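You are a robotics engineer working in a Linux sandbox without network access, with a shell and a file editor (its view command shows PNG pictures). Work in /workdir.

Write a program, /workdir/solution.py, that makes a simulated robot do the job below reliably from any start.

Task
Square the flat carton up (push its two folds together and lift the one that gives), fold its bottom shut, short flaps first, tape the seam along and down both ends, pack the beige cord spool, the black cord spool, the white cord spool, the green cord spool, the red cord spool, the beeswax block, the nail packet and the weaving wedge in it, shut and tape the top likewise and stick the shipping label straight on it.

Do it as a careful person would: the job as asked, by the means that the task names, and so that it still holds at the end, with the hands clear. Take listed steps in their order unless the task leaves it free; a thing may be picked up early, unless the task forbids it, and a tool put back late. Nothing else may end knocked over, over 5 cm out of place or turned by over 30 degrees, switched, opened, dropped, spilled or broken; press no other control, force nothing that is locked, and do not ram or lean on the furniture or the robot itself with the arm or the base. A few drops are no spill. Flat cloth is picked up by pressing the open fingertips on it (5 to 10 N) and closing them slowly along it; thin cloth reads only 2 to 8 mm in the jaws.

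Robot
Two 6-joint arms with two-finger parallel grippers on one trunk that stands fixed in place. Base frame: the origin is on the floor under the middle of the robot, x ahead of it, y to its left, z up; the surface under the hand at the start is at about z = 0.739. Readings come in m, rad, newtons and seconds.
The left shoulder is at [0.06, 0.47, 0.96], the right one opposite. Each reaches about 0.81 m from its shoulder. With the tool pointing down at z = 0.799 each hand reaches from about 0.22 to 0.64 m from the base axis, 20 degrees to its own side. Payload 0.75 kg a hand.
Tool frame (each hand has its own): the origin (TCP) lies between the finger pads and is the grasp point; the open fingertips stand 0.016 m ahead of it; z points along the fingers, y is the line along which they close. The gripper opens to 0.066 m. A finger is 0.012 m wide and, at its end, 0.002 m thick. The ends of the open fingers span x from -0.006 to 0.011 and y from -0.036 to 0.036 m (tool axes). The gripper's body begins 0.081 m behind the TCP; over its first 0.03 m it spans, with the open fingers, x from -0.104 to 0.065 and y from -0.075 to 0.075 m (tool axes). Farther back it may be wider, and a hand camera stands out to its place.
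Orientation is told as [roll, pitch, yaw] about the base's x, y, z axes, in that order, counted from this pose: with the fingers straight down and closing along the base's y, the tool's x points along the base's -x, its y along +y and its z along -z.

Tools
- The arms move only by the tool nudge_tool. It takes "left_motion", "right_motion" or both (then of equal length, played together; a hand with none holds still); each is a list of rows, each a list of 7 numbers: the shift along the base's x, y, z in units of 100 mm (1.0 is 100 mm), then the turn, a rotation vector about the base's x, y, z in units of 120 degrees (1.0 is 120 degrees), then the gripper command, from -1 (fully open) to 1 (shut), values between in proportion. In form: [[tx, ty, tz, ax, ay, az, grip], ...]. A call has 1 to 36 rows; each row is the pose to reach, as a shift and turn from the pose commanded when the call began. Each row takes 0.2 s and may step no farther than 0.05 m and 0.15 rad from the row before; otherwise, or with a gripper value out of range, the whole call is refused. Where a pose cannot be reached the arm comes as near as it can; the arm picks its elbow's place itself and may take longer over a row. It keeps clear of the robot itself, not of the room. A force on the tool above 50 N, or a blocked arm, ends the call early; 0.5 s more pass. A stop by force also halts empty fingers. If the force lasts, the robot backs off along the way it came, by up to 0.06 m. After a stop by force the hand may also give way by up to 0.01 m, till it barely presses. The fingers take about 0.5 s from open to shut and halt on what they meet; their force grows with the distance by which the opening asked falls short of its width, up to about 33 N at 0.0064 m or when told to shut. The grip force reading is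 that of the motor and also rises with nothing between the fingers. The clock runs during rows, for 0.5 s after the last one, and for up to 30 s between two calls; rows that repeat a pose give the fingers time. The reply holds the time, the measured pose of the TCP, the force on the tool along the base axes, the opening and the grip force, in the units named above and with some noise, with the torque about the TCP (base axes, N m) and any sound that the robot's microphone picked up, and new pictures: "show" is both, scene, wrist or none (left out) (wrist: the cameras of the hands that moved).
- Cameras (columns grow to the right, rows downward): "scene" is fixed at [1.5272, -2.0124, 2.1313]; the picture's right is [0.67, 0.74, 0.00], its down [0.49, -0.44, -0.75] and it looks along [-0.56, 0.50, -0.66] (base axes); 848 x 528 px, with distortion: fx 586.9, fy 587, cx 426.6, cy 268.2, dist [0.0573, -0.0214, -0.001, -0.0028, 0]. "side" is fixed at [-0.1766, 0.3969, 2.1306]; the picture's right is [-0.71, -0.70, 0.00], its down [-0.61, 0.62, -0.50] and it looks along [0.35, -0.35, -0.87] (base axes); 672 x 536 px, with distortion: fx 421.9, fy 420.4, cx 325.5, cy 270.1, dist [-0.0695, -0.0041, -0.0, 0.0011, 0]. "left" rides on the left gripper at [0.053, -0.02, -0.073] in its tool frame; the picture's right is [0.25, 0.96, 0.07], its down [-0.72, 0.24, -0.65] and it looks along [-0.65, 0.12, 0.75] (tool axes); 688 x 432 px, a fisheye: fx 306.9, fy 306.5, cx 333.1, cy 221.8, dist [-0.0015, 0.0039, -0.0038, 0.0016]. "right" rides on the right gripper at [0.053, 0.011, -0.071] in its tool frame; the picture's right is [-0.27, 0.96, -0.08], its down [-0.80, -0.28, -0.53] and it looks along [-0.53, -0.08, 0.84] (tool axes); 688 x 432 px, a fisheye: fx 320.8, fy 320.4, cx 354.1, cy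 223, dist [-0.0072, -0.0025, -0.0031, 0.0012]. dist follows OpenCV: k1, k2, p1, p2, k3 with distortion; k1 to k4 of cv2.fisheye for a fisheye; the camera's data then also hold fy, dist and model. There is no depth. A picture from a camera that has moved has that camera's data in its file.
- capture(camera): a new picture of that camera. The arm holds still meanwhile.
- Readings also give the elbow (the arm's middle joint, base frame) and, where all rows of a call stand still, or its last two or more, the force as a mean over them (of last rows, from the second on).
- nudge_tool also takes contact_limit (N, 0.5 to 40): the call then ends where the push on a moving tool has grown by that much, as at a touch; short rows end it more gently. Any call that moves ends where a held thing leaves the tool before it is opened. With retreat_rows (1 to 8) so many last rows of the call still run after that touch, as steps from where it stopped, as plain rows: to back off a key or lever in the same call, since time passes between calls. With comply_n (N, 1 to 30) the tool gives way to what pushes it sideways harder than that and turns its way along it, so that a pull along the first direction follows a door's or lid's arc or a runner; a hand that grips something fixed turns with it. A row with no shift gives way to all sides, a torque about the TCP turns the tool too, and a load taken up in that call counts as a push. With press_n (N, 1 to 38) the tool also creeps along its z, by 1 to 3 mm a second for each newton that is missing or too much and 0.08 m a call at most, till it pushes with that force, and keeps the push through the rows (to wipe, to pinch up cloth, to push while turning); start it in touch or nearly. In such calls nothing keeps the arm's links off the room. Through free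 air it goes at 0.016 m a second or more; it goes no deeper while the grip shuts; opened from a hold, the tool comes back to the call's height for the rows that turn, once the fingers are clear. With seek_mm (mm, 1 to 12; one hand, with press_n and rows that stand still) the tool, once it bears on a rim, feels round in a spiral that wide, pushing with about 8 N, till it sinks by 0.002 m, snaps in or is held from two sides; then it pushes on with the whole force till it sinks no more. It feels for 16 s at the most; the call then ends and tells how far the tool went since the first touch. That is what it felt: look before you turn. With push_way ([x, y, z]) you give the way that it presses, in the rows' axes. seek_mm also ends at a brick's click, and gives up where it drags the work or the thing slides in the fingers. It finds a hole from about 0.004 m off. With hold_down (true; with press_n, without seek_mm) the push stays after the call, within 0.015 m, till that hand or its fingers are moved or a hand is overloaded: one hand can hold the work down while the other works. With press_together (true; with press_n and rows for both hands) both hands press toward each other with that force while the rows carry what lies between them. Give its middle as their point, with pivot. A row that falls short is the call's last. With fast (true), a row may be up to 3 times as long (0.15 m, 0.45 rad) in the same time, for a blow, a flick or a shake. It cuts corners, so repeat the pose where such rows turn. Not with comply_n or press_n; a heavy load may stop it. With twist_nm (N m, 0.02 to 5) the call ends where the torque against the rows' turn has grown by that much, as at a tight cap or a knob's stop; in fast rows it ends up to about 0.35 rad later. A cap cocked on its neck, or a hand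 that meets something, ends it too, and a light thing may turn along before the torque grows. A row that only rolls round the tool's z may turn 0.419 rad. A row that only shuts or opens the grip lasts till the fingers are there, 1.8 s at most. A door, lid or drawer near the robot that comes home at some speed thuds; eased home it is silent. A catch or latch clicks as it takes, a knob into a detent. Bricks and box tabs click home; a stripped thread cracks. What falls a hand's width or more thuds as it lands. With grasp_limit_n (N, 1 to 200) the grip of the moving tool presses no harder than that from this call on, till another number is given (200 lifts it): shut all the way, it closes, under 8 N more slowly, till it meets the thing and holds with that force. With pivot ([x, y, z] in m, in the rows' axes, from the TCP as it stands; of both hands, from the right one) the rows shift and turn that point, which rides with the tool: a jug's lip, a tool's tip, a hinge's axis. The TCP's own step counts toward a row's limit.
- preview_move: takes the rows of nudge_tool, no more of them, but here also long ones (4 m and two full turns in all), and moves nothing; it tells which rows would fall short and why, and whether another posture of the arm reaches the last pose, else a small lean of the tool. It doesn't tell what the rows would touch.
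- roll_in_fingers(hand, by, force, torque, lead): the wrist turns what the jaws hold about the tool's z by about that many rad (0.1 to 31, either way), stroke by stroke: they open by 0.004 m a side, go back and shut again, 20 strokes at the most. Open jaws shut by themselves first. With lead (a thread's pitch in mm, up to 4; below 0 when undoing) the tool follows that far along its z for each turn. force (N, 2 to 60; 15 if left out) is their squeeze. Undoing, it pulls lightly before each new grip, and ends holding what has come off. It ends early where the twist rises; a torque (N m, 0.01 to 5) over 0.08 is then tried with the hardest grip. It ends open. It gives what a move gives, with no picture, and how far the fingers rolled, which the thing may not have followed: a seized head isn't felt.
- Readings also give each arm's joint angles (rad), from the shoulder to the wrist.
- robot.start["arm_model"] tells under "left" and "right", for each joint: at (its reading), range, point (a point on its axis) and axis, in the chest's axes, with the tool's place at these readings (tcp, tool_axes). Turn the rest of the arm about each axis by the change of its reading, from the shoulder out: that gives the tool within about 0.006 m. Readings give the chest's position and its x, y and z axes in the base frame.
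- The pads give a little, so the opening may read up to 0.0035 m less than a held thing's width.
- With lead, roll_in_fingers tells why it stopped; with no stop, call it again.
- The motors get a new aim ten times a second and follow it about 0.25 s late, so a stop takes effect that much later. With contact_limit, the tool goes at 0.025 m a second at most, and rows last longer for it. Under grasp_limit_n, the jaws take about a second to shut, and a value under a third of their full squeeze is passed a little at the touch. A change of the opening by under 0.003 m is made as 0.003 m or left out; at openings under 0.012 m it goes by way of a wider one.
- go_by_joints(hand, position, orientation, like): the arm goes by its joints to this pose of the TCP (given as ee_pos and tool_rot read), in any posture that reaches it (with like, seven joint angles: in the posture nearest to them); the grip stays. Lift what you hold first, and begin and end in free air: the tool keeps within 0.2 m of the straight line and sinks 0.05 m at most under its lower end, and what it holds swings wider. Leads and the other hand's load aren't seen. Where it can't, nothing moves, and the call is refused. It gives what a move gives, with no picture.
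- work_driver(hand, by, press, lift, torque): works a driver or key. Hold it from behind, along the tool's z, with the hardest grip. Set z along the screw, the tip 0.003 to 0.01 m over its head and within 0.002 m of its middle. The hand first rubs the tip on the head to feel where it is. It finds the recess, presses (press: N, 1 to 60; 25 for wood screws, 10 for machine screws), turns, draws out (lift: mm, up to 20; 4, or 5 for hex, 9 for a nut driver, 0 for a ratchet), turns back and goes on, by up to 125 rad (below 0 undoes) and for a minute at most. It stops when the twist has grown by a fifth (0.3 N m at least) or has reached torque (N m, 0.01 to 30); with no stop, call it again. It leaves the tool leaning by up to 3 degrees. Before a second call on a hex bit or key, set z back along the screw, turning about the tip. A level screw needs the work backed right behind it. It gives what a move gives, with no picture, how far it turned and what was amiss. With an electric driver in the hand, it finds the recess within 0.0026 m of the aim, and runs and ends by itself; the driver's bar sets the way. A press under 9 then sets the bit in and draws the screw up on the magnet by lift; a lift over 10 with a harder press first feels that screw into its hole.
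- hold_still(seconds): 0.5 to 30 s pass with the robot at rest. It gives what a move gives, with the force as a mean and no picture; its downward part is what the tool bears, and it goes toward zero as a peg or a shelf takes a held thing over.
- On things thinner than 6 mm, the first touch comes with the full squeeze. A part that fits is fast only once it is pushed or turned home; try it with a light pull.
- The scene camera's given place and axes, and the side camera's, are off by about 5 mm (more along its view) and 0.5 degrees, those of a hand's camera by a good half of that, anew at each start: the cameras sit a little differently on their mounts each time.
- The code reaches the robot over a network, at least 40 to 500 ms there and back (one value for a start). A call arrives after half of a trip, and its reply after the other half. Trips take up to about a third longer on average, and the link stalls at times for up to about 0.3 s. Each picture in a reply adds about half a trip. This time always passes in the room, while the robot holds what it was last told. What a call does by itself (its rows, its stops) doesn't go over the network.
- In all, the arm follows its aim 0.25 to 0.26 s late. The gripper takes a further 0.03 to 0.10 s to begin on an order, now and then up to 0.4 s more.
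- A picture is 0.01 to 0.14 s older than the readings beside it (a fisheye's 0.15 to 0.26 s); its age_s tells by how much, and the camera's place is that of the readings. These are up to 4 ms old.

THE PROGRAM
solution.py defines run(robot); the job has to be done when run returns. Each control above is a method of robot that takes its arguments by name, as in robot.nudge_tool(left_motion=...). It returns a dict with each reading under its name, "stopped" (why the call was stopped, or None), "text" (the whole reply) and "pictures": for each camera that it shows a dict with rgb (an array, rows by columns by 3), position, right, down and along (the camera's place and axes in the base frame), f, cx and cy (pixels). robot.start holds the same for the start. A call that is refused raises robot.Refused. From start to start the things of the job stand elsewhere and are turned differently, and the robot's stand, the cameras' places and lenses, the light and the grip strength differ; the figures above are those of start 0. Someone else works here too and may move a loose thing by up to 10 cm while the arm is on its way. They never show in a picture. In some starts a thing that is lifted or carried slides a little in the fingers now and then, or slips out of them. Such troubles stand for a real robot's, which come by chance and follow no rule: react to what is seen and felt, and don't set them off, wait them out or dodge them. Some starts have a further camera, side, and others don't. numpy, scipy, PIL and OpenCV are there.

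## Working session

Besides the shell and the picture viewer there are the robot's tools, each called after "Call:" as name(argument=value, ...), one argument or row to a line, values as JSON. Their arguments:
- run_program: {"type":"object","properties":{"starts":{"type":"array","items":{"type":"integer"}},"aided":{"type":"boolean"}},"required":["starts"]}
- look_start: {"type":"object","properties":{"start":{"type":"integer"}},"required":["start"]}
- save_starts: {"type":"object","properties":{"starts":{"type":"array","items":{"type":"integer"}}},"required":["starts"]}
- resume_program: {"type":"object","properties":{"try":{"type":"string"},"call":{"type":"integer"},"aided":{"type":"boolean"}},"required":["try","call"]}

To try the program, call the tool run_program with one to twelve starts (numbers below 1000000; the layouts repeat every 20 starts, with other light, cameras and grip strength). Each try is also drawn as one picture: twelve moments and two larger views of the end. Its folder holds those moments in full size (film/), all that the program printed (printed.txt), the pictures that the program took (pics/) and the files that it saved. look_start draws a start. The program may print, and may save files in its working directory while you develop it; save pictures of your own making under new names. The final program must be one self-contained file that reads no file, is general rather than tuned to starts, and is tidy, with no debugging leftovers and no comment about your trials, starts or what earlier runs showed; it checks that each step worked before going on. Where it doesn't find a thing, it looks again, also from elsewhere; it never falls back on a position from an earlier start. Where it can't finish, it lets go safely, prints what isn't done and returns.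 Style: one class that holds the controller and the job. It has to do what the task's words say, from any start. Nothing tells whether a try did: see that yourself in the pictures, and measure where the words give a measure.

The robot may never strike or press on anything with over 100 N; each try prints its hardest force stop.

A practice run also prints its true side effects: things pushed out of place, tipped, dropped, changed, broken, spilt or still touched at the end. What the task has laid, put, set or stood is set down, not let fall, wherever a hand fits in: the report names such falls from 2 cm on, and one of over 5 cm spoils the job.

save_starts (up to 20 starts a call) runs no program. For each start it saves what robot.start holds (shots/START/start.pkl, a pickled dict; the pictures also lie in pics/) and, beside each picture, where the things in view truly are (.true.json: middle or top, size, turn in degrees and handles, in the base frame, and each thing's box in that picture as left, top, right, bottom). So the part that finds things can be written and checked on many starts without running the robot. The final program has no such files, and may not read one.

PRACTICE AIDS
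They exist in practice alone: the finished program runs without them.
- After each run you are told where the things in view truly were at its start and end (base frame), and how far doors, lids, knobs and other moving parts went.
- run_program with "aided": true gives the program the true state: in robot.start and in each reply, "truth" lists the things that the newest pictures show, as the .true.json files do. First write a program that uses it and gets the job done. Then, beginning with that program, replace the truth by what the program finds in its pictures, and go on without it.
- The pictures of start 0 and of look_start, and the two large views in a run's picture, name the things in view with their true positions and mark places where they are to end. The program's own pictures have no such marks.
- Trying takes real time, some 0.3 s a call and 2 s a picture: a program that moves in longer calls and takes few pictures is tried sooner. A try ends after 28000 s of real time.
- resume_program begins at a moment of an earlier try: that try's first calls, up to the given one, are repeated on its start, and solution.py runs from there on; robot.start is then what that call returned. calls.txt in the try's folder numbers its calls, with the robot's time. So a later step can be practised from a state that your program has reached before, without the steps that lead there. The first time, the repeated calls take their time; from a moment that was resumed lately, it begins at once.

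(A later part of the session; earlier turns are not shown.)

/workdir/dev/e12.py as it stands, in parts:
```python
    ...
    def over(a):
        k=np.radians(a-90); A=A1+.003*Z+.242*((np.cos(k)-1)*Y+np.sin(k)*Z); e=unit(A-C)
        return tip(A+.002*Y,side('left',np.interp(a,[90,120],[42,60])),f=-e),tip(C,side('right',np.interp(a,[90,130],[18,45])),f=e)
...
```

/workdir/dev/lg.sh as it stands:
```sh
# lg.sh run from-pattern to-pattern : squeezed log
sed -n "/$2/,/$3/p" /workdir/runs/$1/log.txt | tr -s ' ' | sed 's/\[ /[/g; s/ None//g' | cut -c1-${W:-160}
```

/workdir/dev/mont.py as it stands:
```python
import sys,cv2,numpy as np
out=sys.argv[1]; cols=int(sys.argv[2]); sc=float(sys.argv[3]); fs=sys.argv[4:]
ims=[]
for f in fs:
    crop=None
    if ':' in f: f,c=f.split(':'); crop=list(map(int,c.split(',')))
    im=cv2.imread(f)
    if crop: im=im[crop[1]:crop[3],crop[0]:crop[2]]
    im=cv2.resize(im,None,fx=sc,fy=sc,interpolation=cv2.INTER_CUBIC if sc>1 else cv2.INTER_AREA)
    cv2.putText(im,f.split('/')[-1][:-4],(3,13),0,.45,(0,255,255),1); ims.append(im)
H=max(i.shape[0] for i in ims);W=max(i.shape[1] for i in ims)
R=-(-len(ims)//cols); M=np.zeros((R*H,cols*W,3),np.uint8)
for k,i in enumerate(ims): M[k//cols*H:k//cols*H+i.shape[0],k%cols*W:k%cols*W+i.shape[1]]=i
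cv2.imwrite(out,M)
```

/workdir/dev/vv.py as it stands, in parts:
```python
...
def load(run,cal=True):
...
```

```bash
cd /workdir && for s in 7 11 2; do echo "--- $s"; sh dev/lg.sh 067_start$s 'STEP 1' 'STEP 2'; done; echo; sh dev/lg.sh 067_start2 'STEP 3' END
```

```text
--- 7
== STEP 1 square the carton up #87 t190 pic26
room [0.43 0.1 0.742 -6.843] -0.007806792403558312
#91 L663 l [-2 2 -3] r [2 2 0] 0 [0.377, 0.111, 0.831] -94.0 bW=178 lW=2 rW=2
flat [0.432 0.099 0.742 -5.753] 0.9380952380952381
#103 L691 l [-1 0 2] r [-3 -1 1] 0 [0.377, 0.111, 0.831] -94.0 lW=2 rW=2
#104 L695 l [1 11 2] r [-1 8 2] 0 [0.377, 0.118, 0.831] -95.0 bW=178 lW=2 rW=2
#105 L700 l [-26 -55 8] r [-20 40 8] 1 [0.334, 0.066, 0.834] -105.0 bW=178 lW=2 rW=2
#106 L702 l [-9 -27 7] r [-12 18 1] 1 [0.333, 0.082, 0.834] -106.0 lW=2 rW=2
span 0.31872422861529603 0.35655068482279456
TROUBLE #107 [('square_up', 715), ('open_up', 705)] Trouble('the carton did not open')
 TEXT #112: heard: thud, thud, thud
room [0.4 0.085 0.742 -0. ] 0.006
#120 L663 l [-3 2 -3] r [-2 -1 -3] 180 
flat [0.421 0.171 0.742 -6.244] 0.20095693779904306
#132 L691 l [19 -7 31] r [-1 -1 1] 180 
#133 L695 l [-1 -10 2] r [-5 8 2] 180 
#134 L695 l [0 -11 3] r [-3 8 2] 180 
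#135 L700 l [-20 -51 6] r [-23 39 8] 180 
#136 L702 l [-6 -21 4] r [-11 17 3] 180 
span 0.325678611624214 0.35850542932408874
TROUBLE #137 [('square_up', 715), ('open_up', 705)] Trouble('the carton did not open')
END 145
--- 11
== STEP 1 square the carton up #87 t175 pic26
room [0.4 0.085 0.736 0. ] 0.006
#92 L663 l [-1 1 -3] r [-1 1 -3] 0 [0.361, 0.094, 0.825] -89.0 bW=178 lW=2
flat [0.404 0.088 0.736 0.259] 0.806282722513089
#105 L691 l [0 0 2] r [1 -1 -1] 0 [0.361, 0.094, 0.825] -89.0 lW=2 rW=2
#106 L695 l [1 10 2] r [-1 8 1] 0 [0.361, 0.1, 0.825] -89.0 bW=178 lW=2 rW=2
#107 L700 l [7 1 2] r [4 5 2] 0 [0.367, 0.095, 0.825] -89.0 bW=178 lW=2 rW=2
#108 L702 l [4 -1 2] r [3 1 1] 0 [0.361, 0.083, 0.825] -89.0 bW=150 lW=30 rW=30
span 0.40998777368272066 0.39858172338062337
 TEXT #109: stopped in row 12 (left hand): the force on the tool passed its limit at 60 N (the readings are from after the stop); the commanded pose is now the 
TROUBLE #109 [('square_up', 715), ('open_up', 706), ('both', 435)] Trouble('stopped in row 12 (left hand): the force on the tool passed its limit at 60 N (the r
 TEXT #114: heard: thud
room [0.4 0.085 0.736 0. ] 0.006
#121 L663 l [-2 1 -2] r [-4 -1 -4] 0 [0.464, 0.139, 0.825] -108.0 bW=178 rW=2
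flat [0.505 0.117 0.736 -18.927] 0.948339483394834
#133 L691 l [-1 1 2] r [-1 1 0] [0.464, 0.139, 0.825] -108.0 bW=178 lW=2 rW=2
#134 L695 l [2 10 2] r [-2 8 5] [0.465, 0.14, 0.825] -108.0 bW=178 lW=2 rW=2
#135 L695 l [3 10 2] r [-2 8 1] [0.466, 0.144, 0.825] -108.0 bW=178 lW=2 rW=2
#136 L695 l [2 11 2] r [-3 8 1] [0.466, 0.144, 0.825] -108.0 bW=178 lW=2 rW=2
 TEXT #137: stopped in row 7 (left hand): the arm was blocked (hand on something outside); the commanded pose is now the measured one
TROUBLE #137 [('square_up', 715), ('open_up', 700), ('both', 435)] Trouble('stopped in row 7 (left hand): the arm was blocked (hand on something outside); the c
END 145
--- 2
== STEP 1 square the carton up #87 t179 pic26
room [0.4 0.085 0.736 0. ] 0.006
#91 L663 l [-1 0 -2] r [0 -3 -3] 0 [0.36, 0.088, 0.827] -91.0 bW=178 lW=2 rW=2
flat [0.406 0.086 0.736 -0.69 ] 0.8917748917748918
#104 L691 l [-2 0 2] r [0 0 1] 0 [0.36, 0.088, 0.827] -91.0 lW=2 rW=2
#105 L695 l [5 2 2] r [2 6 4] 0 [0.363, 0.09, 0.827] -91.0 bW=178 lW=2 rW=2
#106 L695 l [5 1 2] r [1 3 1] 0 [0.363, 0.09, 0.827] -91.0 bW=178 lW=2 rW=2
#107 L695 l [4 1 2] r [2 5 2] 0 [0.364, 0.091, 0.827] -91.0 bW=178 lW=2 rW=2
#108 L700 l [7 0 3] r [4 3 2] 0 [0.367, 0.09, 0.827] -91.0 bW=178 lW=2 rW=2
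#109 L702 l [5 0 1] r [1 3 3] 0 [0.359, 0.079, 0.827] -92.0 bW=149 lW=31 rW=31
span 0.4102495210439463 0.3987122471297504
#110 L706 l [3 1 -2] r [0 -1 3] 0 [0.345, -0.036, 0.829] -91.0 bW=91 lW=89 rW=89
#111 L707 l [3 4 -7] r [2 -2 1] 46 [0.344, -0.134, 0.886] -91.0 bW=45 lW=135 rW=135
#113 L709 l [1 -3 1] r [0 2 2] 0 [0.345, -0.04, 0.827] -90.0 bW=88 lW=92 rW=92
#114 L737 l [0 -4 0] r [1 0 0] 0 [0.347, -0.054, 0.827] -89.0 lW=94 rW=94
#117 L741 l [5 0 -1] r [3 0 1] 0 [0.351, -0.02, 0.828] -90.0 lW=82 rW=82
#118 L743 l [0 -1 5] r [3 -1 6] 90 [0.378, -0.018, 0.919] -61.0 lW=89 rW=89
#119 L744 l [2 0 5] r [1 0 -5] 90 [0.379, -0.019, 0.919] -61.0 lW=89 rW=89
== STEP 2 fold the bottom #120 t306 pic28

== STEP 3 tape the bottom #150 t408 pic32
box [0.371, -0.028, 122.819, 89.645, 84.082, 49.564, 86.711, 48.244] 0.85
#162 L620 l [-1 0 2] r [-1 -1 -1] 90 [0.368, -0.027, 0.919] -57.0 bB=48 fB=51 lB=88 rB=87
box [0.389, -0.001, 144.717, 88.957, 83.454, 46.863, 85.385, 47.132] 0.86
#179 L620 l [1 0 -1] r [-1 -3 0] 90 [0.387, 0.0, 0.919] -35.0 bB=47 fB=50 lB=87 rB=87
#181 L973 l [-2 -2 2] r [-1 -3 0] 90 [0.385, -0.002, 0.919] -35.0 
gun at [0.45 -0.39 14.334] 0.93
hover [0.452 -0.39 13.856] 0.83
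gun [1. 1. -1.] [-2. -3. 1.] 0.69
#204 aim [-166 0 40] miss [1 0 1] true [-171 13 43] piv,tw [-4 -2] tilt 4 0 
#205 (-38,) aim [-156 0 -38] miss [0 0 1] true [-164 4 -38] piv,tw [-4 -1] tilt 0 0 
#206 (-38, 3) aim [-136 0 -38] miss [7 1 -7] true [-138 4 -46] piv,tw [-4 -2] tilt -1 1 
#207 (-38, 5) aim [-129 0 -38] miss [1 1 -10] true [-138 6 -50] piv,tw [-4 -2] tilt 0 1 
#208 (-38, 5, -1) aim [-129 0 -12] miss [1 0 -10] true [-137 6 -24] piv,tw [-4 -2] tilt 0 1 
#209 (14,) aim [-104 0 20] miss [3 -3 -1] true [-109 2 24] piv,tw [-4 -2] tilt 1 1 
#210 (14, 0, 7) aim [-104 0 12] miss [0 -4 -7] true [-113 0 12] piv,tw [-4 -2] tilt 0 2 snap
#211 (14, 1, 7) aim [-50 0 5] miss [-2 -2 0] true [-62 1 12] piv,tw [-4 -2] tilt 0 4 snap
#212 L957 l [2 3 3] r [-1 -2 0] 90 [0.385, -0.003, 0.919] -35.0 
#213 (16, 1, 7) aim [30 0 5] miss [0 0 0] true [23 5 12] piv,tw [-4 -1] tilt 0 6 snap
#214 (24, 1, 7) aim [112 0 5] miss [-2 0 -1] true [105 5 12] piv,tw [-3 -1] tilt 0 8 snap
#215 (58,) aim [146 0 -16] miss [7 -1 -1] true [151 3 -8] piv,tw [-3 -2] tilt 1 8 snap
#216 (58, -3) aim [136 0 -16] miss [1 0 -9] true [136 5 -16] piv,tw [-3 -2] tilt 0 9 snap
#217 (58, -5) aim [136 0 -16] miss [0 1 -9] true [137 5 -17] piv,tw [-3 -1] tilt 0 9 snap
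#218 (58, -5, 1) aim [136 0 -42] miss [-1 1 -6] true [137 4 -40] piv,tw [-3 0] tilt 1 9 snap
#219 (48, -5) aim [136 0 -42] miss [-1 1 -8] true [136 4 -44] piv,tw [-3 0] tilt 0 9 snap
#220 (25,) aim [166 0 60] miss [2 -1 -4] true [165 3 63] piv,tw [-3 -1] tilt 0 9 snap
SOUNDS rip snap, rip rip, rip rip, rip rip, rip rip
gun [0. 1. -1.] [-1. -4. 1.] 0.64
#226 aim [-166 0 40] miss [-1 -2 2] true [-174 -2 45] piv,tw [-3 -1] tilt -1 9 snapsnap
TROUBLE #227 [('tape', 983), ('return_gun', 916), ('move', 390)] Trouble('the right wrist cannot follow the way to [0.637 -0.391 0.796]')
gun [1. 1. -2.] [-2. -3. 1.] 0.69
#234 aim [-167 -2 72] miss [-2 2 -5] true [-176 1 69] piv,tw [-3 -1] tilt -1 9 snapsnap
 TEXT #241: heard: thud
box [0.387, -0.002, 145.843, 87.607, 89.692, 82.621, 89.283, 87.428] 0.79
#246 L620 l [0 1 -1] r [-4 0 9] 90 [0.381, 0.001, 0.919] -34.0 
#248 L973 l [-3 -1 1] r [-4 0 9] 90 [0.383, -0.004, 0.919] -34.0 
gun at [0.28 -0.25 -85. ] 0.0
TROUBLE #257 [('tape', 974), ('take_gun', 896)] Trouble('the tape gun is not to be seen')
gun [-7. 1. 2.] [1. -0. -1.] 0.14
no truth
END 264
```

```bash
cd /workdir && for s in 7 11 2; do echo "--- $s"; sh dev/lg.sh 065_start$s 'STEP 1' 'STEP 2' | head -24; done; ls dev/old/src064; grep -n "def open_up" -A36 dev/old/src064/30_open.py
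```

```text
--- 7
== STEP 1 square the carton up #87 t190 pic26
room [0.43 0.1 0.742 -6.874] -0.007761289726738088
#91 L661 l [-1 2 -3] r [1 2 -1] 0 [0.377, 0.109, 0.831] -94.0 bW=178 lW=2 rW=2
flat [0.432 0.097 0.742 -5.106] 0.9289099526066351
#103 L689 l [-1 0 2] r [-3 -1 1] 0 [0.377, 0.109, 0.831] -94.0 lW=2 rW=2
#104 L691 l [0 2 -1] r [1 2 0] 0 [0.377, 0.109, 0.831] -94.0 bW=178 lW=2 rW=2
#108 L692 l [0 1 0] r [1 -2 0] 0 [0.377, 0.109, 0.831] -94.0 lW=2 rW=2
#109 L693 l [3 -4 3] r [-5 -1 -3] 0 [0.377, 0.105, 0.832] -94.0 bW=178 lW=2 rW=2
#110 L694 l [3 -3 4] r [-4 -1 -3] 0 [0.377, 0.105, 0.832] -94.0 bW=178 lW=2 rW=2
#111 L696 l [7 5 1] r [-3 -7 -6] 11 [0.368, 0.119, 0.852] -93.0 lW=2 rW=2
span 0.4126589476957549 0.4114657839778192
TROUBLE #112 [('square_up', 709), ('open_up', 699)] Trouble('the carton did not open')
room [0.4 0.085 0.742 -0. ] 0.006
#125 L661 l [-1 0 -2] r [-1 0 -3] 0 [0.345, 0.089, 0.831] -89.0 bW=178 lW=2 rW=2
flat [0.399 0.082 0.742 -0.177] 0.9105263157894737
#138 L689 l [-1 1 2] r [-2 0 0] 0 [0.345, 0.089, 0.831] -89.0 lW=2 rW=2
#139 L691 l [1 -1 0] r [0 2 -1] 0 [0.345, 0.089, 0.831] -89.0 lW=2 rW=2
#143 L692 l [1 -1 0] r [0 0 0] 0 [0.345, 0.089, 0.831] -89.0 lW=2 rW=2
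#144 L693 l [5 -2 3] r [-3 -1 -1] 0 [0.346, 0.087, 0.832] -89.0 bW=178 lW=2 rW=2
#145 L694 l [5 -1 3] r [-2 0 -1] 0 [0.346, 0.086, 0.832] -89.0 bW=178 lW=2 rW=2
#146 L696 l [7 1 2] r [-6 -2 -6] 0 [0.343, 0.081, 0.831] -90.0 bW=153 lW=27 rW=27
span 0.4128044767322124 0.4015343824433924
#147 L700 l [4 4 -1] r [-1 -1 2] 0 [0.338, -0.03, 0.832] -89.0 bW=91 lW=89 rW=89
#148 L701 l [6 6 -9] r [0 -2 0] 44 [0.341, -0.13, 0.891] -89.0 bW=45 lW=135 rW=135
--- 11
== STEP 1 square the carton up #87 t175 pic26
room [0.4 0.085 0.735 0. ] 0.006
#92 L661 l [-2 1 -3] r [-2 -1 -4] 0 [0.361, 0.094, 0.825] -90.0 bW=178 lW=2
flat [0.404 0.087 0.735 -0.803] 0.8350515463917526
#105 L689 l [0 1 2] r [2 -2 0] 0 [0.361, 0.094, 0.825] -90.0 lW=2 rW=2
#106 L691 l [0 -2 0] r [1 1 -1] 0 [0.361, 0.094, 0.825] -90.0 lW=2 rW=2
#109 L692 l [0 -2 1] r [0 0 0] 0 [0.361, 0.094, 0.825] -90.0 lW=2 rW=2
#110 L693 l [4 -4 3] r [-1 0 0] 0 [0.361, 0.091, 0.825] -90.0 bW=178 lW=2 rW=2
#111 L694 l [4 -4 3] r [-2 0 0] 0 [0.361, 0.091, 0.825] -90.0 bW=178 lW=2 rW=2
#112 L696 l [10 1 6] r [-3 -6 -4] 6 [0.36, 0.098, 0.838] -91.0 bW=167 lW=13 rW=13
span 0.4096202448632963 0.4048342126082381
TROUBLE #113 [('square_up', 709), ('open_up', 699)] Trouble('the carton did not open')
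room [0.4 0.085 0.735 -0. ] 0.006
#126 L661 l [-3 2 -5] r [-2 -3 -2] 0 [0.356, 0.102, 0.825] -90.0 bW=178 lW=2 rW=2
flat [0.399 0.095 0.735 -0.648] 0.890625
#139 L689 l [1 0 2] r [0 2 0] 0 [0.356, 0.102, 0.825] -90.0 lW=2 rW=2
#140 L691 l [2 0 0] r [0 1 -1] 0 [0.356, 0.102, 0.825] -90.0 lW=2 rW=2
#144 L692 l [2 0 0] r [0 -1 1] 0 [0.356, 0.102, 0.825] -90.0 lW=2 rW=2
#145 L693 l [4 -4 2] r [-5 0 -5] 0 [0.358, 0.098, 0.826] -90.0 bW=178 lW=2 rW=2
#146 L694 l [6 -5 3] r [-5 0 -5] 0 [0.359, 0.098, 0.826] -90.0 bW=178 lW=2 rW=2
#147 L696 l [6 3 1] r [-4 -9 -10] 10 [0.357, 0.111, 0.846] -90.0 lW=2 rW=2
span 0.4098498359618769 0.4098637533772384
TROUBLE #148 [('square_up', 709), ('open_up', 699)] Trouble('the carton did not open')
room [0.4 0.085 0.735 -0. ] 0.006
--- 2
== STEP 1 square the carton up #87 t179 pic26
room [0.4 0.085 0.736 0. ] 0.006
#91 L661 l [-1 1 -2] r [-1 -2 -2] 0 [0.36, 0.088, 0.827] -91.0 bW=178 lW=2 rW=2
flat [0.406 0.086 0.736 -0.551] 0.8828451882845189
#104 L689 l [-2 0 1] r [0 -1 1] 0 [0.36, 0.088, 0.827] -91.0 lW=2 rW=2
#105 L691 l [2 -2 1] r [1 1 0] 0 [0.36, 0.088, 0.827] -91.0 lW=2 rW=2
#105 L692 l [2 -2 1] r [1 1 0] 0 [0.36, 0.088, 0.827] -91.0 lW=2 rW=2
#106 L693 l [5 -1 1] r [4 2 2] 0 [0.362, 0.088, 0.827] -91.0 bW=178 lW=2 rW=2
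#107 L694 l [6 -2 1] r [4 2 2] 0 [0.362, 0.088, 0.827] -91.0 bW=178 lW=2 rW=2
#108 L696 l [3 0 1] r [1 2 1] 0 [0.355, 0.079, 0.827] -91.0 bW=151 lW=29 rW=29
span 0.41050374930595646 0.39777052671836854
#109 L700 l [2 0 -1] r [0 -1 2] 0 [0.342, -0.039, 0.827] -90.0 
#110 L701 l [5 5 -6] r [2 -1 1] 46 [0.343, -0.133, 0.887] -91.0 bW=45 lW=135 rW=135
#112 L703 l [0 -1 1] r [0 2 2] 0 [0.342, -0.039, 0.828] -90.0 bW=89 lW=91 rW=91
#113 L731 l [1 -2 1] r [1 1 -1] 0 [0.346, -0.052, 0.827] -90.0 lW=94 rW=94
#116 L735 l [4 0 0] r [2 0 1] 1 [0.348, -0.02, 0.828] -90.0 lW=82 rW=82
#117 L737 l [0 -2 4] r [3 -1 4] 90 [0.377, -0.017, 0.92] -60.0 lW=88 rW=88
#118 L738 l [1 0 6] r [0 0 -4] 90 [0.379, -0.017, 0.919] -61.0 lW=88 rW=88
== STEP 2 fold the bottom #119 t300 pic28
00_head.py
10_arm.py
20_vision.py
30_open.py
40_flaps.py
50_turn.py
60_tape.py
70_pack.py
39:    def open_up(self, higher=0.0):
40-        """Push the folds together, lift the right one, and bend the walls past square so that they stay."""
41-        flat, end = self.flat, np.array([*TUBE_PLACE, self.table])
42-        start = flat[:3] - 0.292 * heading(flat[3] + 90)
43-
44-        def opened(angle, force, out=0.0):
45-            share = np.interp(angle, [14, 70], [0, 1])
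46-            yaw, under = (1 - share) * flat[3], start + share * (end - start)
47-            wall, v = 2 * HALF_SHORT * heading(angle), heading(yaw + 90)
48-            return self.on_folds(under + (0.244 + wall[0] + out) * v + (0.003 + lift["left"]) * Z,
49-                                 under - out * v + (0.0027 + wall[1] + lift["right"] + higher) * Z, yaw,
50-                                 (np.interp(angle, [60, 90], [26, 41]), np.interp(angle, [30, 90], [28, 18])), force)
51-
52-        def overbent(angle):
53-            left = end + 0.003 * Z + 0.002 * Y + 0.242 * rot(X, angle - 90) @ Y
54-            return self.on_folds(left, end + 0.1727 * Z, 0, (np.interp(angle, [90, 120], [42, 60]), np.interp(angle, [90, 130], [18, 45])), 1)
55-
56-        down = [self.beside_folds(flat, 0.01, up) for up in (0.1, 0.015)]
57-        self.ready_both(down)
58-        self.both(down, speed=0.12)
59-        self.both([[step._replace(push=-3 * Z) for step in self.beside_folds(flat, 0.01, -0.003)]], speed=0.02, hold=1); self.dbg()
60-        lift = {h: self.miss(h)[2] - 0.001 for h in HANDS}
61-        self.both([opened(2, 0, 0.008)]); self.dbg()
62-        self.settle("right"); self.dbg()
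63-        self.both([opened(2, force) for force in (0, 5, 9)], speed=0.02, hold=1); self.dbg()
64-        self.both([opened(2, 21)], hold=1); self.dbg()
65-        shut = self.span()
66-        self.both([opened(*state) for state in ((6, 21), (10, 20), (14, 15), (20, 12), (30, 7))], speed=0.025); self.dbg(); log('span', shut, self.span())
67-        if not 0.007 < shut - self.span() < 0.03:
68-            self.both([opened(2, 7), opened(2, 0, 0.01)])
69-            raise Trouble("the carton did not open")
70-        self.both([opened(angle, 140 / angle) for angle in range(40, 91, 10)], speed=0.04); self.dbg()
71-        self.both([overbent(angle) for angle in (100, 110, 120, 130, 137)], speed=0.04); self.dbg()
72-        self.robot.hold_still(seconds=20)
73-        self.both([overbent(angle) for angle in range(130, 89, -10)], speed=0.04); self.dbg()
74-
75-    def span(self):
```

```bash
cd /workdir && ls runs/067_start7/film runs/067_start11/film; sed -n 100,116p runs/067_start7/calls.txt | cut -c1-150; python3 - <<'P'
import pickle,sys,numpy as np
sys.argv=['x']
import types
from collections import namedtuple
m=types.ModuleType('cp'); sys.modules['cp']=m
m.Thing=namedtuple('Thing','kind foot azimuth match'); m.Box=namedtuple('Box','rim azimuth'); m.Step=namedtuple('Step','point R at gap push')
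np.set_printoptions(precision=3,suppress=True,linewidth=200)
for run,rng in (('067_start7',range(104,114)),('067_start11',range(106,116))):
    S=pickle.load(open(f'/workdir/runs/{run}/state.pkl','rb'))
    for n in rng:
        r=S[n]['reading']; print(n,round(r['time'],1),*[(np.array(r[h+'_ee_pos']),np.round(r[h+'_wrist_force']),round(r[h+'_finger_gap']*1000,1)) for h in ('left','right')])
P
```

```text
runs/067_start11/film:
00_0s.png
01_18s.png
02_39s.png
03_60s.png
04_79s.png
05_96s.png
06_122s.png
07_158s.png
08_194s.png
09_231s.png
10_278s.png
11_322s.png

runs/067_start7/film:
00_0s.png
01_20s.png
02_44s.png
03_65s.png
04_87s.png
05_106s.png
06_133s.png
07_163s.png
08_198s.png
09_246s.png
10_312s.png
11_350s.png
100 230.0 s nudge_tool
101 231.9 s nudge_tool
102 233.8 s nudge_tool
103 235.8 s nudge_tool
104 238.3 s nudge_tool
105 240.6 s nudge_tool
106 245.6 s nudge_tool
107 248.5 s nudge_tool
108 249.5 s go_by_joints
109 250.4 s go_by_joints
110 251.9 s nudge_tool
111 254.4 s nudge_tool
112 261.4 s nudge_tool
113 262.7 s nudge_tool
114 265.2 s nudge_tool
115 268.1 s nudge_tool
116 276.2 s nudge_tool
104 238.3 (array([0.436, 0.243, 0.764]), array([-20.,  20.,  23.]), 0.0) (array([ 0.4  , -0.184,  0.771]), array([-4., -3.,  2.]), 0.0)
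105 240.6 (array([0.411, 0.179, 0.769]), array([-2.,  1.,  1.]), 0.0) (array([ 0.381, -0.152,  0.776]), array([-2., -1.,  0.]), 0.0)
106 245.6 (array([0.409, 0.194, 0.769]), array([ 4., -3., -4.]), 0.0) (array([ 0.385, -0.165,  0.849]), array([-0.,  0., -5.]), 0.0)
107 248.5 (array([0.429, 0.225, 0.764]), array([ 3., -8., -0.]), 0.0) (array([ 0.399, -0.193,  0.772]), array([ 4.,  6., -2.]), 0.0)
108 249.5 (array([0.432, 0.224, 0.766]), array([-3.,  1.,  1.]), 0.0) (array([ 0.402, -0.2  ,  0.771]), array([ 4.,  2., -3.]), 0.0)
109 250.4 (array([0.432, 0.224, 0.767]), array([-3.,  1.,  0.]), 0.0) (array([ 0.403, -0.201,  0.771]), array([-0., -0., -5.]), 0.0)
110 251.9 (array([0.432, 0.222, 0.768]), array([-2.,  3.,  6.]), 11.5) (array([ 0.403, -0.201,  0.771]), array([-1., -1., -3.]), 0.0)
111 254.4 (array([0.43 , 0.242, 0.85 ]), array([ 1., -1., -4.]), 11.9) (array([ 0.403, -0.201,  0.771]), array([ 0.,  1., -4.]), 0.0)
112 261.4 (array([0.356, 0.471, 1.061]), array([ 5., -1.,  1.]), 11.9) (array([ 0.403, -0.201,  0.771]), array([-1., -0., -4.]), 0.0)
113 262.7 (array([0.356, 0.471, 1.061]), array([ 4., -0.,  1.]), 11.9) (array([ 0.403, -0.2  ,  0.772]), array([ 0.,  1., -2.]), 11.9)
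106 224.1 (array([0.403, 0.232, 0.748]), array([-19.,  23.,  24.]), 0.0) (array([ 0.417, -0.2  ,  0.763]), array([-2., -2.,  1.]), 0.0)
107 226.2 (array([0.409, 0.222, 0.748]), array([-6., 28.,  8.]), 0.0) (array([ 0.422, -0.203,  0.764]), array([  4., -22.,   1.]), 0.0)
108 231.2 (array([0.403, 0.21 , 0.748]), array([ 2.,  8., -3.]), 0.0) (array([ 0.415, -0.192,  0.844]), array([ 0., -7., -1.]), 0.0)
109 234.1 (array([0.404, 0.194, 0.748]), array([ 3., -2.,  0.]), 0.0) (array([ 0.409, -0.171,  0.907]), array([ 2., -2.,  3.]), 0.0)
110 234.9 (array([0.404, 0.197, 0.748]), array([-9.,  8.,  8.]), 0.0) (array([ 0.409, -0.171,  0.907]), array([ 2., -2.,  2.]), 0.0)
111 235.7 (array([0.404, 0.197, 0.748]), array([-7.,  8.,  7.]), 0.0) (array([ 0.41 , -0.172,  0.907]), array([-2., -2., -1.]), 0.0)
112 237.0 (array([0.404, 0.191, 0.751]), array([-6.,  4., 10.]), 10.4) (array([ 0.411, -0.173,  0.907]), array([-2., -4., -2.]), 0.0)
113 239.4 (array([0.405, 0.218, 0.829]), array([ 1.,  1., -5.]), 11.6) (array([ 0.411, -0.173,  0.907]), array([-1., -3., -1.]), 0.0)
114 247.2 (array([0.37 , 0.48 , 1.064]), array([ 0., -0., -2.]), 12.0) (array([ 0.408, -0.17 ,  0.907]), array([-3., -2., -1.]), 0.0)
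115 248.6 (array([0.37 , 0.479, 1.065]), array([ 1., -1., -3.]), 12.0) (array([ 0.408, -0.17 ,  0.907]), array([-3., -2., -1.]), 12.0)
```

```bash
cd /workdir && cat > dev/ss.py <<'P'
import pickle,sys,numpy as np,types
from collections import namedtuple
m=types.ModuleType('cp'); sys.modules['cp']=m
m.Thing=namedtuple('Thing','kind foot azimuth match'); m.Box=namedtuple('Box','rim azimuth'); m.Step=namedtuple('Step','point R at gap push')
np.set_printoptions(precision=3,suppress=True,linewidth=200)
def st(run): return pickle.load(open(f'/workdir/runs/{run}/state.pkl','rb'))
P
cd dev; python3 - <<'P'
from ss import *
for run,rng in (('067_start7',range(103,114)),('067_start11',range(106,116))):
    S=st(run)
    for n in rng:
        T=S[n]['T']; c=T.get('flat carton',{}); print(n,c.get('centre'),c.get('yaw'),c.get('tilt'),[ (k[:7],t['now']) for k,t in T.items() if 'now' in t and abs(t['now'])>.5])
P
cd ..; python3 dev/mont.py /tmp/m.png 2 0.8 runs/067_start7/film/09_246s.png runs/067_start11/film/09_231s.png
```

```text
103 [0.421, 0.107, 0.745] -94.0 0 [('left wa', 2.0), ('right w', 2.0)]
104 [0.422, 0.114, 0.745] -95.0 0 [('right w', 2.0), ('left wa', 2.0), ('back wa', 178.0)]
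105 [0.378, 0.056, 0.747] -105.0 1 [('right w', 2.0), ('back wa', 178.0), ('left wa', 2.0)]
106 [0.376, 0.071, 0.748] -106.0 1 [('left wa', 2.0), ('right w', 2.0)]
107 [0.39, 0.105, 0.745] -109.0 0 [('left wa', 2.0), ('right w', 2.0)]
108 [0.392, 0.104, 0.746] -109.0 1 [('left wa', 2.0)]
109 [0.392, 0.103, 0.746] -109.0 1 [('left wa', 2.0)]
110 [0.39, 0.096, 0.748] -110.0 2 [('left wa', 2.0), ('right w', 2.0)]
111 [0.381, 0.12, 0.806] -115.0 13 [('left wa', 2.1)]
112 [-0.099, 0.606, 0.015] -49.0 180 []
113 [-0.099, 0.606, 0.015] -49.0 180 []
106 [0.405, 0.101, 0.739] -89.0 0 [('right w', 2.0), ('left wa', 2.0), ('back wa', 178.0)]
107 [0.412, 0.096, 0.739] -89.0 0 [('left wa', 2.0), ('right w', 2.0), ('back wa', 178.0)]
108 [0.406, 0.084, 0.739] -89.0 0 [('left wa', 29.8), ('right w', 29.8), ('back wa', 150.2)]
109 [0.406, 0.068, 0.749] -89.0 5 [('left wa', 42.1), ('right w', 42.1), ('back wa', 137.9)]
110 [0.406, 0.07, 0.751] -89.0 6 [('left wa', 40.5), ('right w', 40.5), ('back wa', 139.5)]
111 [0.406, 0.071, 0.751] -89.0 6 [('left wa', 39.9), ('right w', 39.9), ('back wa', 140.1)]
112 [0.407, 0.059, 0.749] -89.0 2 [('left wa', 48.5), ('right w', 48.5), ('back wa', 131.5)]
113 [0.404, 0.087, 0.802] -90.0 10 [('left wa', 46.0), ('right w', 46.0), ('back wa', 134.0)]
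114 [0.51, 0.128, 0.739] -107.0 0 [('right w', 12.3), ('back wa', 167.7), ('right t', 0.9)]
115 [0.51, 0.128, 0.739] -107.0 0 [('right w', 12.3), ('back wa', 167.7), ('right t', 0.9)]
```

View /tmp/m.png

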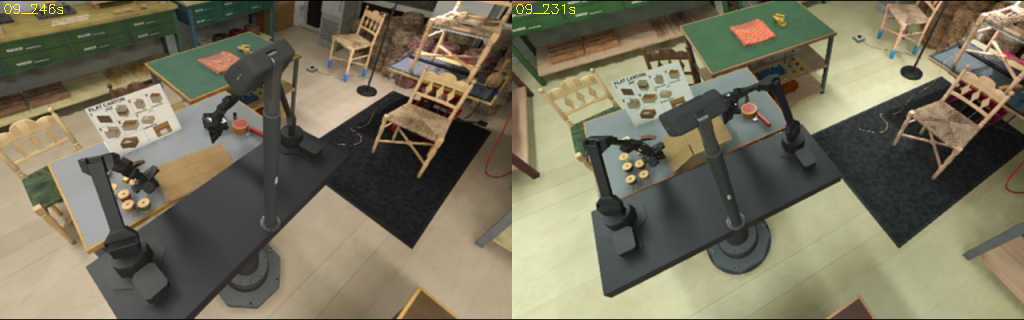

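```bash
cd /workdir
ls runs/067_start2/*.jpg | tail -18 | tr '\n' ' '; cat dev/pm.py; cat dev/unwrap.py
```

```text
runs/067_start2/c41_right.jpg runs/067_start2/c42_right.jpg runs/067_start2/c43_right.jpg runs/067_start2/c44_right.jpg runs/067_start2/c45_left.jpg runs/067_start2/c46_right.jpg runs/067_start2/c47_left.jpg runs/067_start2/c48_right.jpg runs/067_start2/c49_left.jpg runs/067_start2/c50_left.jpg runs/067_start2/c51_left.jpg runs/067_start2/c52_right.jpg runs/067_start2/c53_right.jpg runs/067_start2/c54_right.jpg runs/067_start2/c55_right.jpg runs/067_start2/c56_right.jpg runs/067_start2/c57_right.jpg runs/067_start2/c58_left.jpg # pm.py cols scale run:idx,idx ...  montage of captured pictures
import sys,cv2,glob,numpy as np
I=[]; n=int(sys.argv[1]); sc=float(sys.argv[2])
for a in sys.argv[3:]:
    r,k=a.split(':')
    for d in sorted(glob.glob('/workdir/runs/'+r)):
        for i in eval('np.r_[%s]'%k.replace('-',':')):
            im=cv2.resize(cv2.imread(glob.glob(d+'/c%02d_*'%i)[0]),(int(688*sc),int(432*sc)),interpolation=cv2.INTER_AREA); cv2.putText(im,'%s:%d'%(d.split('start')[1],i),(3,13),0,.45,(0,255,255),1); I.append(im)
while len(I)%n: I.append(I[0]*0)
cv2.imwrite('/tmp/m.png',np.vstack([np.hstack(I[i:i+n]) for i in range(0,len(I),n)]))
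# unwrap.py run idx cx cy az rimz : rectified views of the top and the end walls
import sys,pickle,cv2,numpy as np
sys.path.insert(0,'/workdir/dev')
def project(p,P):
    e=P-p['position']; v=np.stack([e@p['right'],e@p['down'],e@p['along']],-1); k=p['dist']
    if 'fish' in str(p.get('model')):
        r=np.hypot(v[...,0],v[...,1]); t=np.arctan2(r,v[...,2]); d=t*(1+k[0]*t**2+k[1]*t**4+k[2]*t**6+k[3]*t**8)/r; x,y=v[...,0]*d,v[...,1]*d
    else:
        x,y=v[...,0]/v[...,2],v[...,1]/v[...,2]; r=x*x+y*y; f=1+k[0]*r+k[1]*r*r+k[4]*r**3; x,y=x*f+2*k[2]*x*y+k[3]*(r+2*x*x),y*f+k[2]*(r+2*y*y)+2*k[3]*x*y
    return np.stack([p['cx']+p['f']*x,p['cy']+p['fy']*y],-1)
if __name__=='__main__':
    run=sys.argv[1]; cx,cy,az,z=map(float,sys.argv[3:7]); s=np.array([np.cos(np.radians(az)),np.sin(np.radians(az)),0]); n=np.cross(s,[0,0,1]); I=[]
    for i in map(int,sys.argv[2].split(',')):
        c,o,r=pickle.load(open(f'/workdir/runs/{run}/log.pkl','rb'))[0][i]; p=r['pictures'][c]
        u,w=np.meshgrid(np.arange(-.23,.23,.0005),np.arange(-.07,.07,.0005)); a=np.clip(u,-.1237,.1237); d=np.abs(u-a)
        P=np.array([cx,cy,z])+a[...,None]*s+w[...,None]*n-d[...,None]*[0,0,1]
        im=cv2.remap(p['rgb'][...,::-1],project(p,P).astype('f4'),None,cv2.INTER_CUBIC)
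        for k in np.arange(0,.101,.02):
            for sg in(1,-1): x=int((.23+sg*(.1237+k))/.0005); cv2.line(im,(x,0),(x,15),(0,255,255))
        cv2.line(im,(0,140),(15,140),(0,255,255)); I.append(im)
    cv2.imwrite('/tmp/m.png',np.vstack(I))
```

```bash
cd /workdir && python3 dev/pm.py 3 0.7 067_start2:46,47,50-54
```

```text
(no output)
```

View /tmp/m.png

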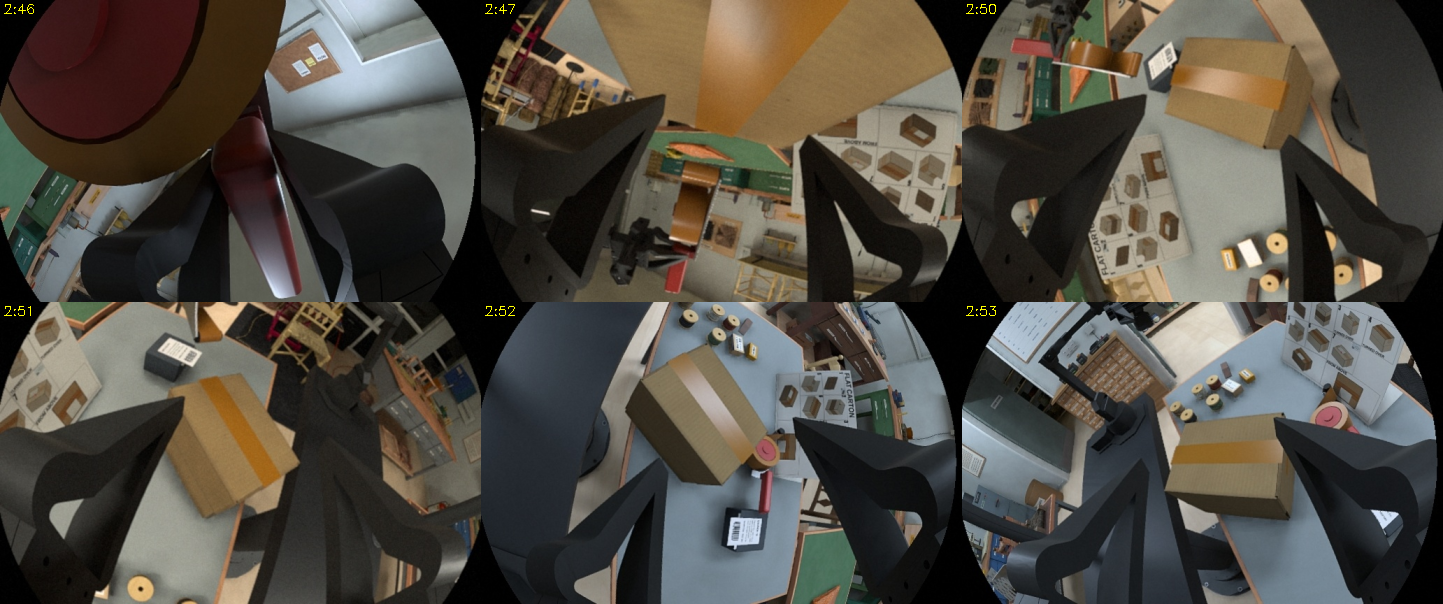

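```bash
cd /workdir && ls runs/067_start2 | grep -v jpg; ls runs/067_start2/film runs/067_start2/pics | tail -22 | tr '\n' ' '; python3 dev/unwrap.py 067_start2 52,53,54,55,56 .381 .001 146 .838
```

```text
calls.txt
film
film.png
log.pkl
log.txt
pics
printed.txt
solution.py
state.pkl
276_right.json 276_right.png 278_left.json 278_left.png 282_left.json 282_left.png 285_left.json 285_left.png 288_right.json 288_right.png 291_right.json 291_right.png 297_right.json 297_right.png 300_right.json 300_right.png 303_right.json 303_right.png 308_right.json 308_right.png 310_left.json 310_left.png 
```

```bash
cd /workdir && cp /tmp/m.png /tmp/u.png; python3 - <<'P'
import cv2,glob,numpy as np
f=sorted(glob.glob('/workdir/runs/067_start2/film/*.png')); print(f[-3:], cv2.imread(f[-1]).shape)
im=cv2.imread(glob.glob('/workdir/runs/067_start2/*.png')[0]); print(im.shape)
P
python3 dev/pm.py 2 0.9 067_start2:54,55
```

```text
['/workdir/runs/067_start2/film/09_407s.png', '/workdir/runs/067_start2/film/10_540s.png', '/workdir/runs/067_start2/film/11_646s.png'] (400, 640, 3)
(1000, 1280, 3)
```

View /tmp/m.png

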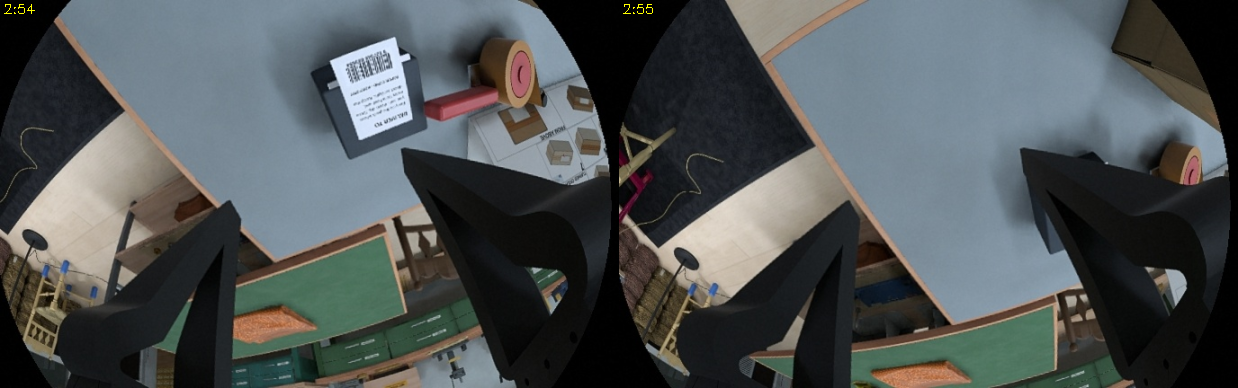

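```bash
cd /workdir && python3 - <<'P'
import cv2
im=cv2.imread('/workdir/runs/067_start2/film.png'); cv2.imwrite('/tmp/m.png',im[600:])
P
```

```text
(no output)
```

View /tmp/m.png

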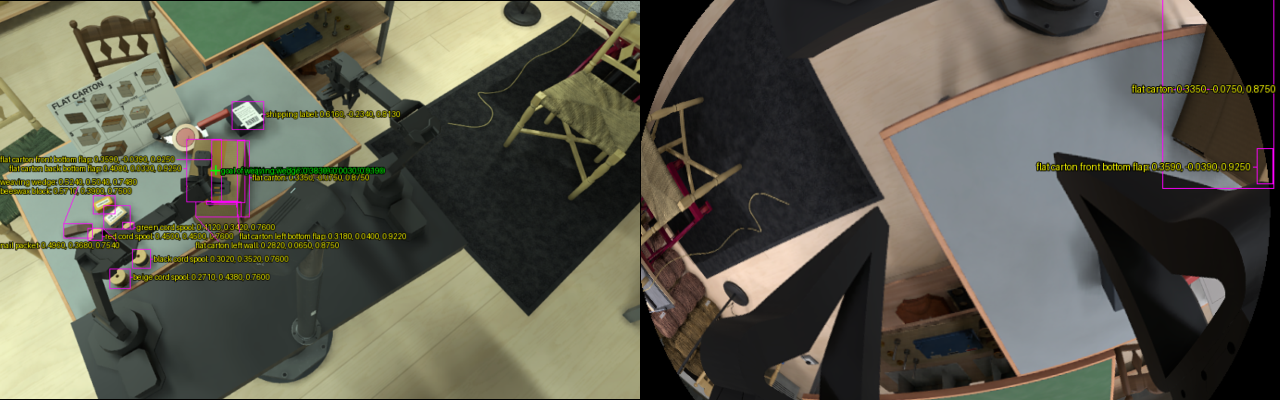

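```bash
cd /workdir && for r in 044 045 046 049 050 051 052 053 062 066; do for d in runs/${r}_*; do echo "-- $d"; grep -A1 -E "heard: (rip|snap)" $d/log.txt | grep -v '^--' | sed -E 's/ +/ /g; s/TEXT//; s/ q \[.*//; s/\] \[[-0-9. ]*\] F/] F/; s/gap[0-9]+//' | cut -c1-90 | paste - - ; done; done 2>/dev/null | head -70; sh dev/lg.sh 066_start7 '#' END | head -20
```

```text
-- runs/044_start0
  #68: heard: rip	#68 r t220 [ 0.429 -0.061 0.936] e [ 25 -33 -5] F [ 0 -10 -3] 
-- runs/045_start0
  #70: heard: rip	#70 r t224 [ 0.401 -0.033 0.951] e [-26 27 2] F [ 3 5 -2] 
  #72: heard: rip	#72 r t227 [ 0.389 -0.013 0.952] e [-27 30 11] F [-2 -7 -2] 
  #74: heard: rip	#74 r t230 [0.38 0.001 0.952] e [-24 28 11] F [-1 -6 3] 
-- runs/046_start0
  #68: heard: rip	#68 r t220 [ 0.437 -0.085 0.914] e [-9 6 -4] F [ 4 -2 -9] 
  #69: heard: rip	#69 r t223 [ 0.441 -0.088 0.96 ] e [-5 3 0] F [ 1 1 -8] 
-- runs/049_start0
-- runs/050_start0
  #77: heard: rip	#77 r t232 [ 0.513 -0.054 0.934] e [-11 6 -7] F [11 6 -5] 
  #78: heard: rip, rip	#78 r t237 [ 0.439 -0.055 0.936] e [-2 -1 -5] F [ 7 4 -1] 
-- runs/051_start0
  #85: heard: rip, rip, rip, rip	#85 r t252 [ 0.273 -0.048 0.94 ] e [ 0 -2 -1] F [ 4 5 -1] 
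  #92: heard: snap	#92 r t264 [ 0.267 -0.05 0.882] e [12 -5 2] F [ 0 1 -10] 
-- runs/052_start0
-- runs/053_start0
  #91: heard: rip	#91 l t263 [0.353 0.002 0.933] e [-11 -10 3] F [ 2 -2 26] 
  #93: heard: rip, snap	#93 r t267 [ 0.265 -0.05 0.89 ] e [10 -5 0] F [ -4 0 -10] 
-- runs/062_start0
  #154: heard: rip, snap, rip, rip	#155 L461 l [-1 -1 1] r [ 26 -35 -22] 90 [0.389, 0.001, 0.747] -35.0 
  #157: heard: snap	#157 L463 l [-1 0 0] r [12 2 30] 90 [0.392, 0.114, 0.747] -82.0 bT=-21
-- runs/066_start7
#5 (10,) aim [-166 0 50] miss [3 0 2] true [-161 10 57] piv,tw [-2 0] tilt 1 gap22.7 F [3 -6 -5] 
#10 (0,) aim [-156 0 -45] miss [0 1 3] true [-157 15 -37] piv,tw [-3 0] tilt 2 gap22.7 F [-2 1 -1] 
#15 (0, 3) aim [-136 0 -45] miss [-2 1 -4] true [-137 14 -45] piv,tw [-3 0] tilt 1 gap22.7 F [-5 7 -7] 
#16 (0, 8) aim [-136 0 -45] miss [12 2 -4] true [-137 36 -45] piv,tw [-9 -5] tilt 8 gap22.3 F [-7 10 -6] 
#17 (3, 8, -2) aim [-136 0 -4] miss [22 7 9] true [-127 40 9] piv,tw [-9 -5] tilt 10 gap22.3 F [-3 0 -6] 
#18 (8, 2.5, -1) aim [-136 0 12] miss [19 3 -2] true [-130 36 16] piv,tw [-9 -5] tilt 9 gap22.3 F [-2 2 -8] 
#19 (10,) aim [-124 0 14] miss [2 0 -2] true [-136 31 17] piv,tw [-9 -5] tilt 8 gap22.3 F [-3 9 -5] 
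#20 (10, 0, 7) aim [-124 0 12] miss [3 -4 -6] true [-134 28 9] piv,tw [-9 -4] tilt 7 gap22.3 F [0 1 -2] 
#21 (10, 1, 7) aim [-100 0 12] miss [-21 -8 -16] true [-134 24 1] piv,tw [-9 -5] tilt 6 gap22.3 F [-6 9 -4] 
#22 (10, 1, 7) aim [-75 0 12] miss [-39 -7 -11] true [-128 26 7] piv,tw [-10 -5] tilt 7 gap22.3 F [-8 8 -2] 
#23 (10, 1, 7) aim [-50 0 12] miss [3 -1 -4] true [-61 32 13] piv,tw [-10 -5] tilt 8 gap22.3 F [-2 8 1] 
END 27
```

```bash
cd /workdir && cat dev/simall.py | head -60; cat dev/dry3.py; python3 - <<'P'
import json,glob
for s in range(20):
    T={}
    for f in glob.glob(f'/workdir/shots/{s}/pics/*.true.json'):
        d=json.load(open(f)); 
        for t in (d if isinstance(d,list) else d.get('things',d.get('truth'))): T[t['name']]=t
    g=T['red tape gun']; l=T['shipping label']; print(s,g['handles'][0][:2],g['yaw'],l['centre'][:2],l['yaw'],T['flat carton']['centre'][:2],T['flat carton']['yaw'])
P
```

```text
import sys; sys.path.insert(0,'/workdir/dev')
from sim import *
for st in eval(sys.argv[1]):
    b=make(st); b.margin=.004
    for name,step in b.steps()[1:]:
        try: step()
        except Trouble as e: print(name,e)
        b.obs=b.tools+[*b.goods.values()]
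        if name[:4]in('fold','tape'): b.flaps=np.ones(4)*(46 if name[0]=='f' else 90)
    for k in list(W):
        if k[0] in('take_gun','return_gun') and k[3]=='handle' or k[0]=='pick' and k[1]>8 or k[0]==k[3]=='label': del W[k]
    print(st,round(b.t),end=' '); report()
import sys,os,pickle
st=sys.argv[1] if len(sys.argv)>1 else '0'
os.makedirs(f'/tmp/dry_start{st}',exist_ok=True); os.chdir(f'/tmp/dry_start{st}')
G={}; exec(compile(open('/workdir/solution.py').read(),'solution.py','exec'),G); np=G['np']; BB=[]
class R:
    dry=True; start=pickle.load(open(f'/workdir/shots/{st}/start.pkl','rb'))
    def o(s,**k):
        b=BB[0]; o=dict(s.start); o['text']=''; o['stopped']=None; o.pop('truth',0)
        for h in('left','right'):
            o[h+'_joint angles']=np.insert(b.aim[h]-b.offset[h],2,0)
            if h+'_motion' in k:
                r=np.r_[np.zeros((1,7)),k[h+'_motion']]; Rs=[G['exp_rot'](x[3:6]*np.radians(120)) for x in r]
                assert np.linalg.norm(np.diff(r[:,:3],axis=0),axis=1).max()<.5 and max(np.linalg.norm(G['log_rot'](a@c.T)) for a,c in zip(Rs,Rs[1:]))<.15,'row too long'
        return o
    nudge_tool=go_by_joints=hold_still=o
sys.path.insert(0,'/workdir/dev'); from hull import hull
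cmd=G['CartonPacker'].command; WARN={}
def command(b,h,q):
    p,R,P,_=b.chain(h,q); W=np.r_[p+hull(b.gap[h])@R.T,P[3:4]-[0,0,.03]]; t=getattr(b,'table',.739)
    for name,d in (('table',W[8:,2]-t),('platform',np.maximum(W[:,0]-.2,W[:,2]-.833)),('leaflet',np.maximum(.68-W[:,0],np.abs(W[:,1]-.12)-.3)),
                   ('feeder',np.maximum(np.maximum(.43-W[:,0],W[:,1]+np.interp(W[:,0],[.45,.55],[.24,.17])),W[:,2]-t-.078)),('goods',np.maximum(np.maximum(np.interp(W[:,0],[.45,.6],[.245,.16])-W[:,1],.23-W[:,0]),W[:,2]-t-.047))):
        if d.min()<.012: k=(b.n+1,h,name); WARN[k]=min(WARN.get(k,1),d.min())
    return cmd(b,h,q)
G['CartonPacker'].command=command
e=G['exp']
def exp(b): BB.append(b); e(b)
G['exp']=exp; G['run'](R()); print('dry',open('log.txt').read().split('\n')[-2])
print(' '.join('#%d%s:%s%d'%(k[0],k[1][0],k[2],v*1000) for k,v in WARN.items()))Traceback (most recent call last):
  File "<stdin>", line 7, in <module>
KeyError: 'red tape gun'
```

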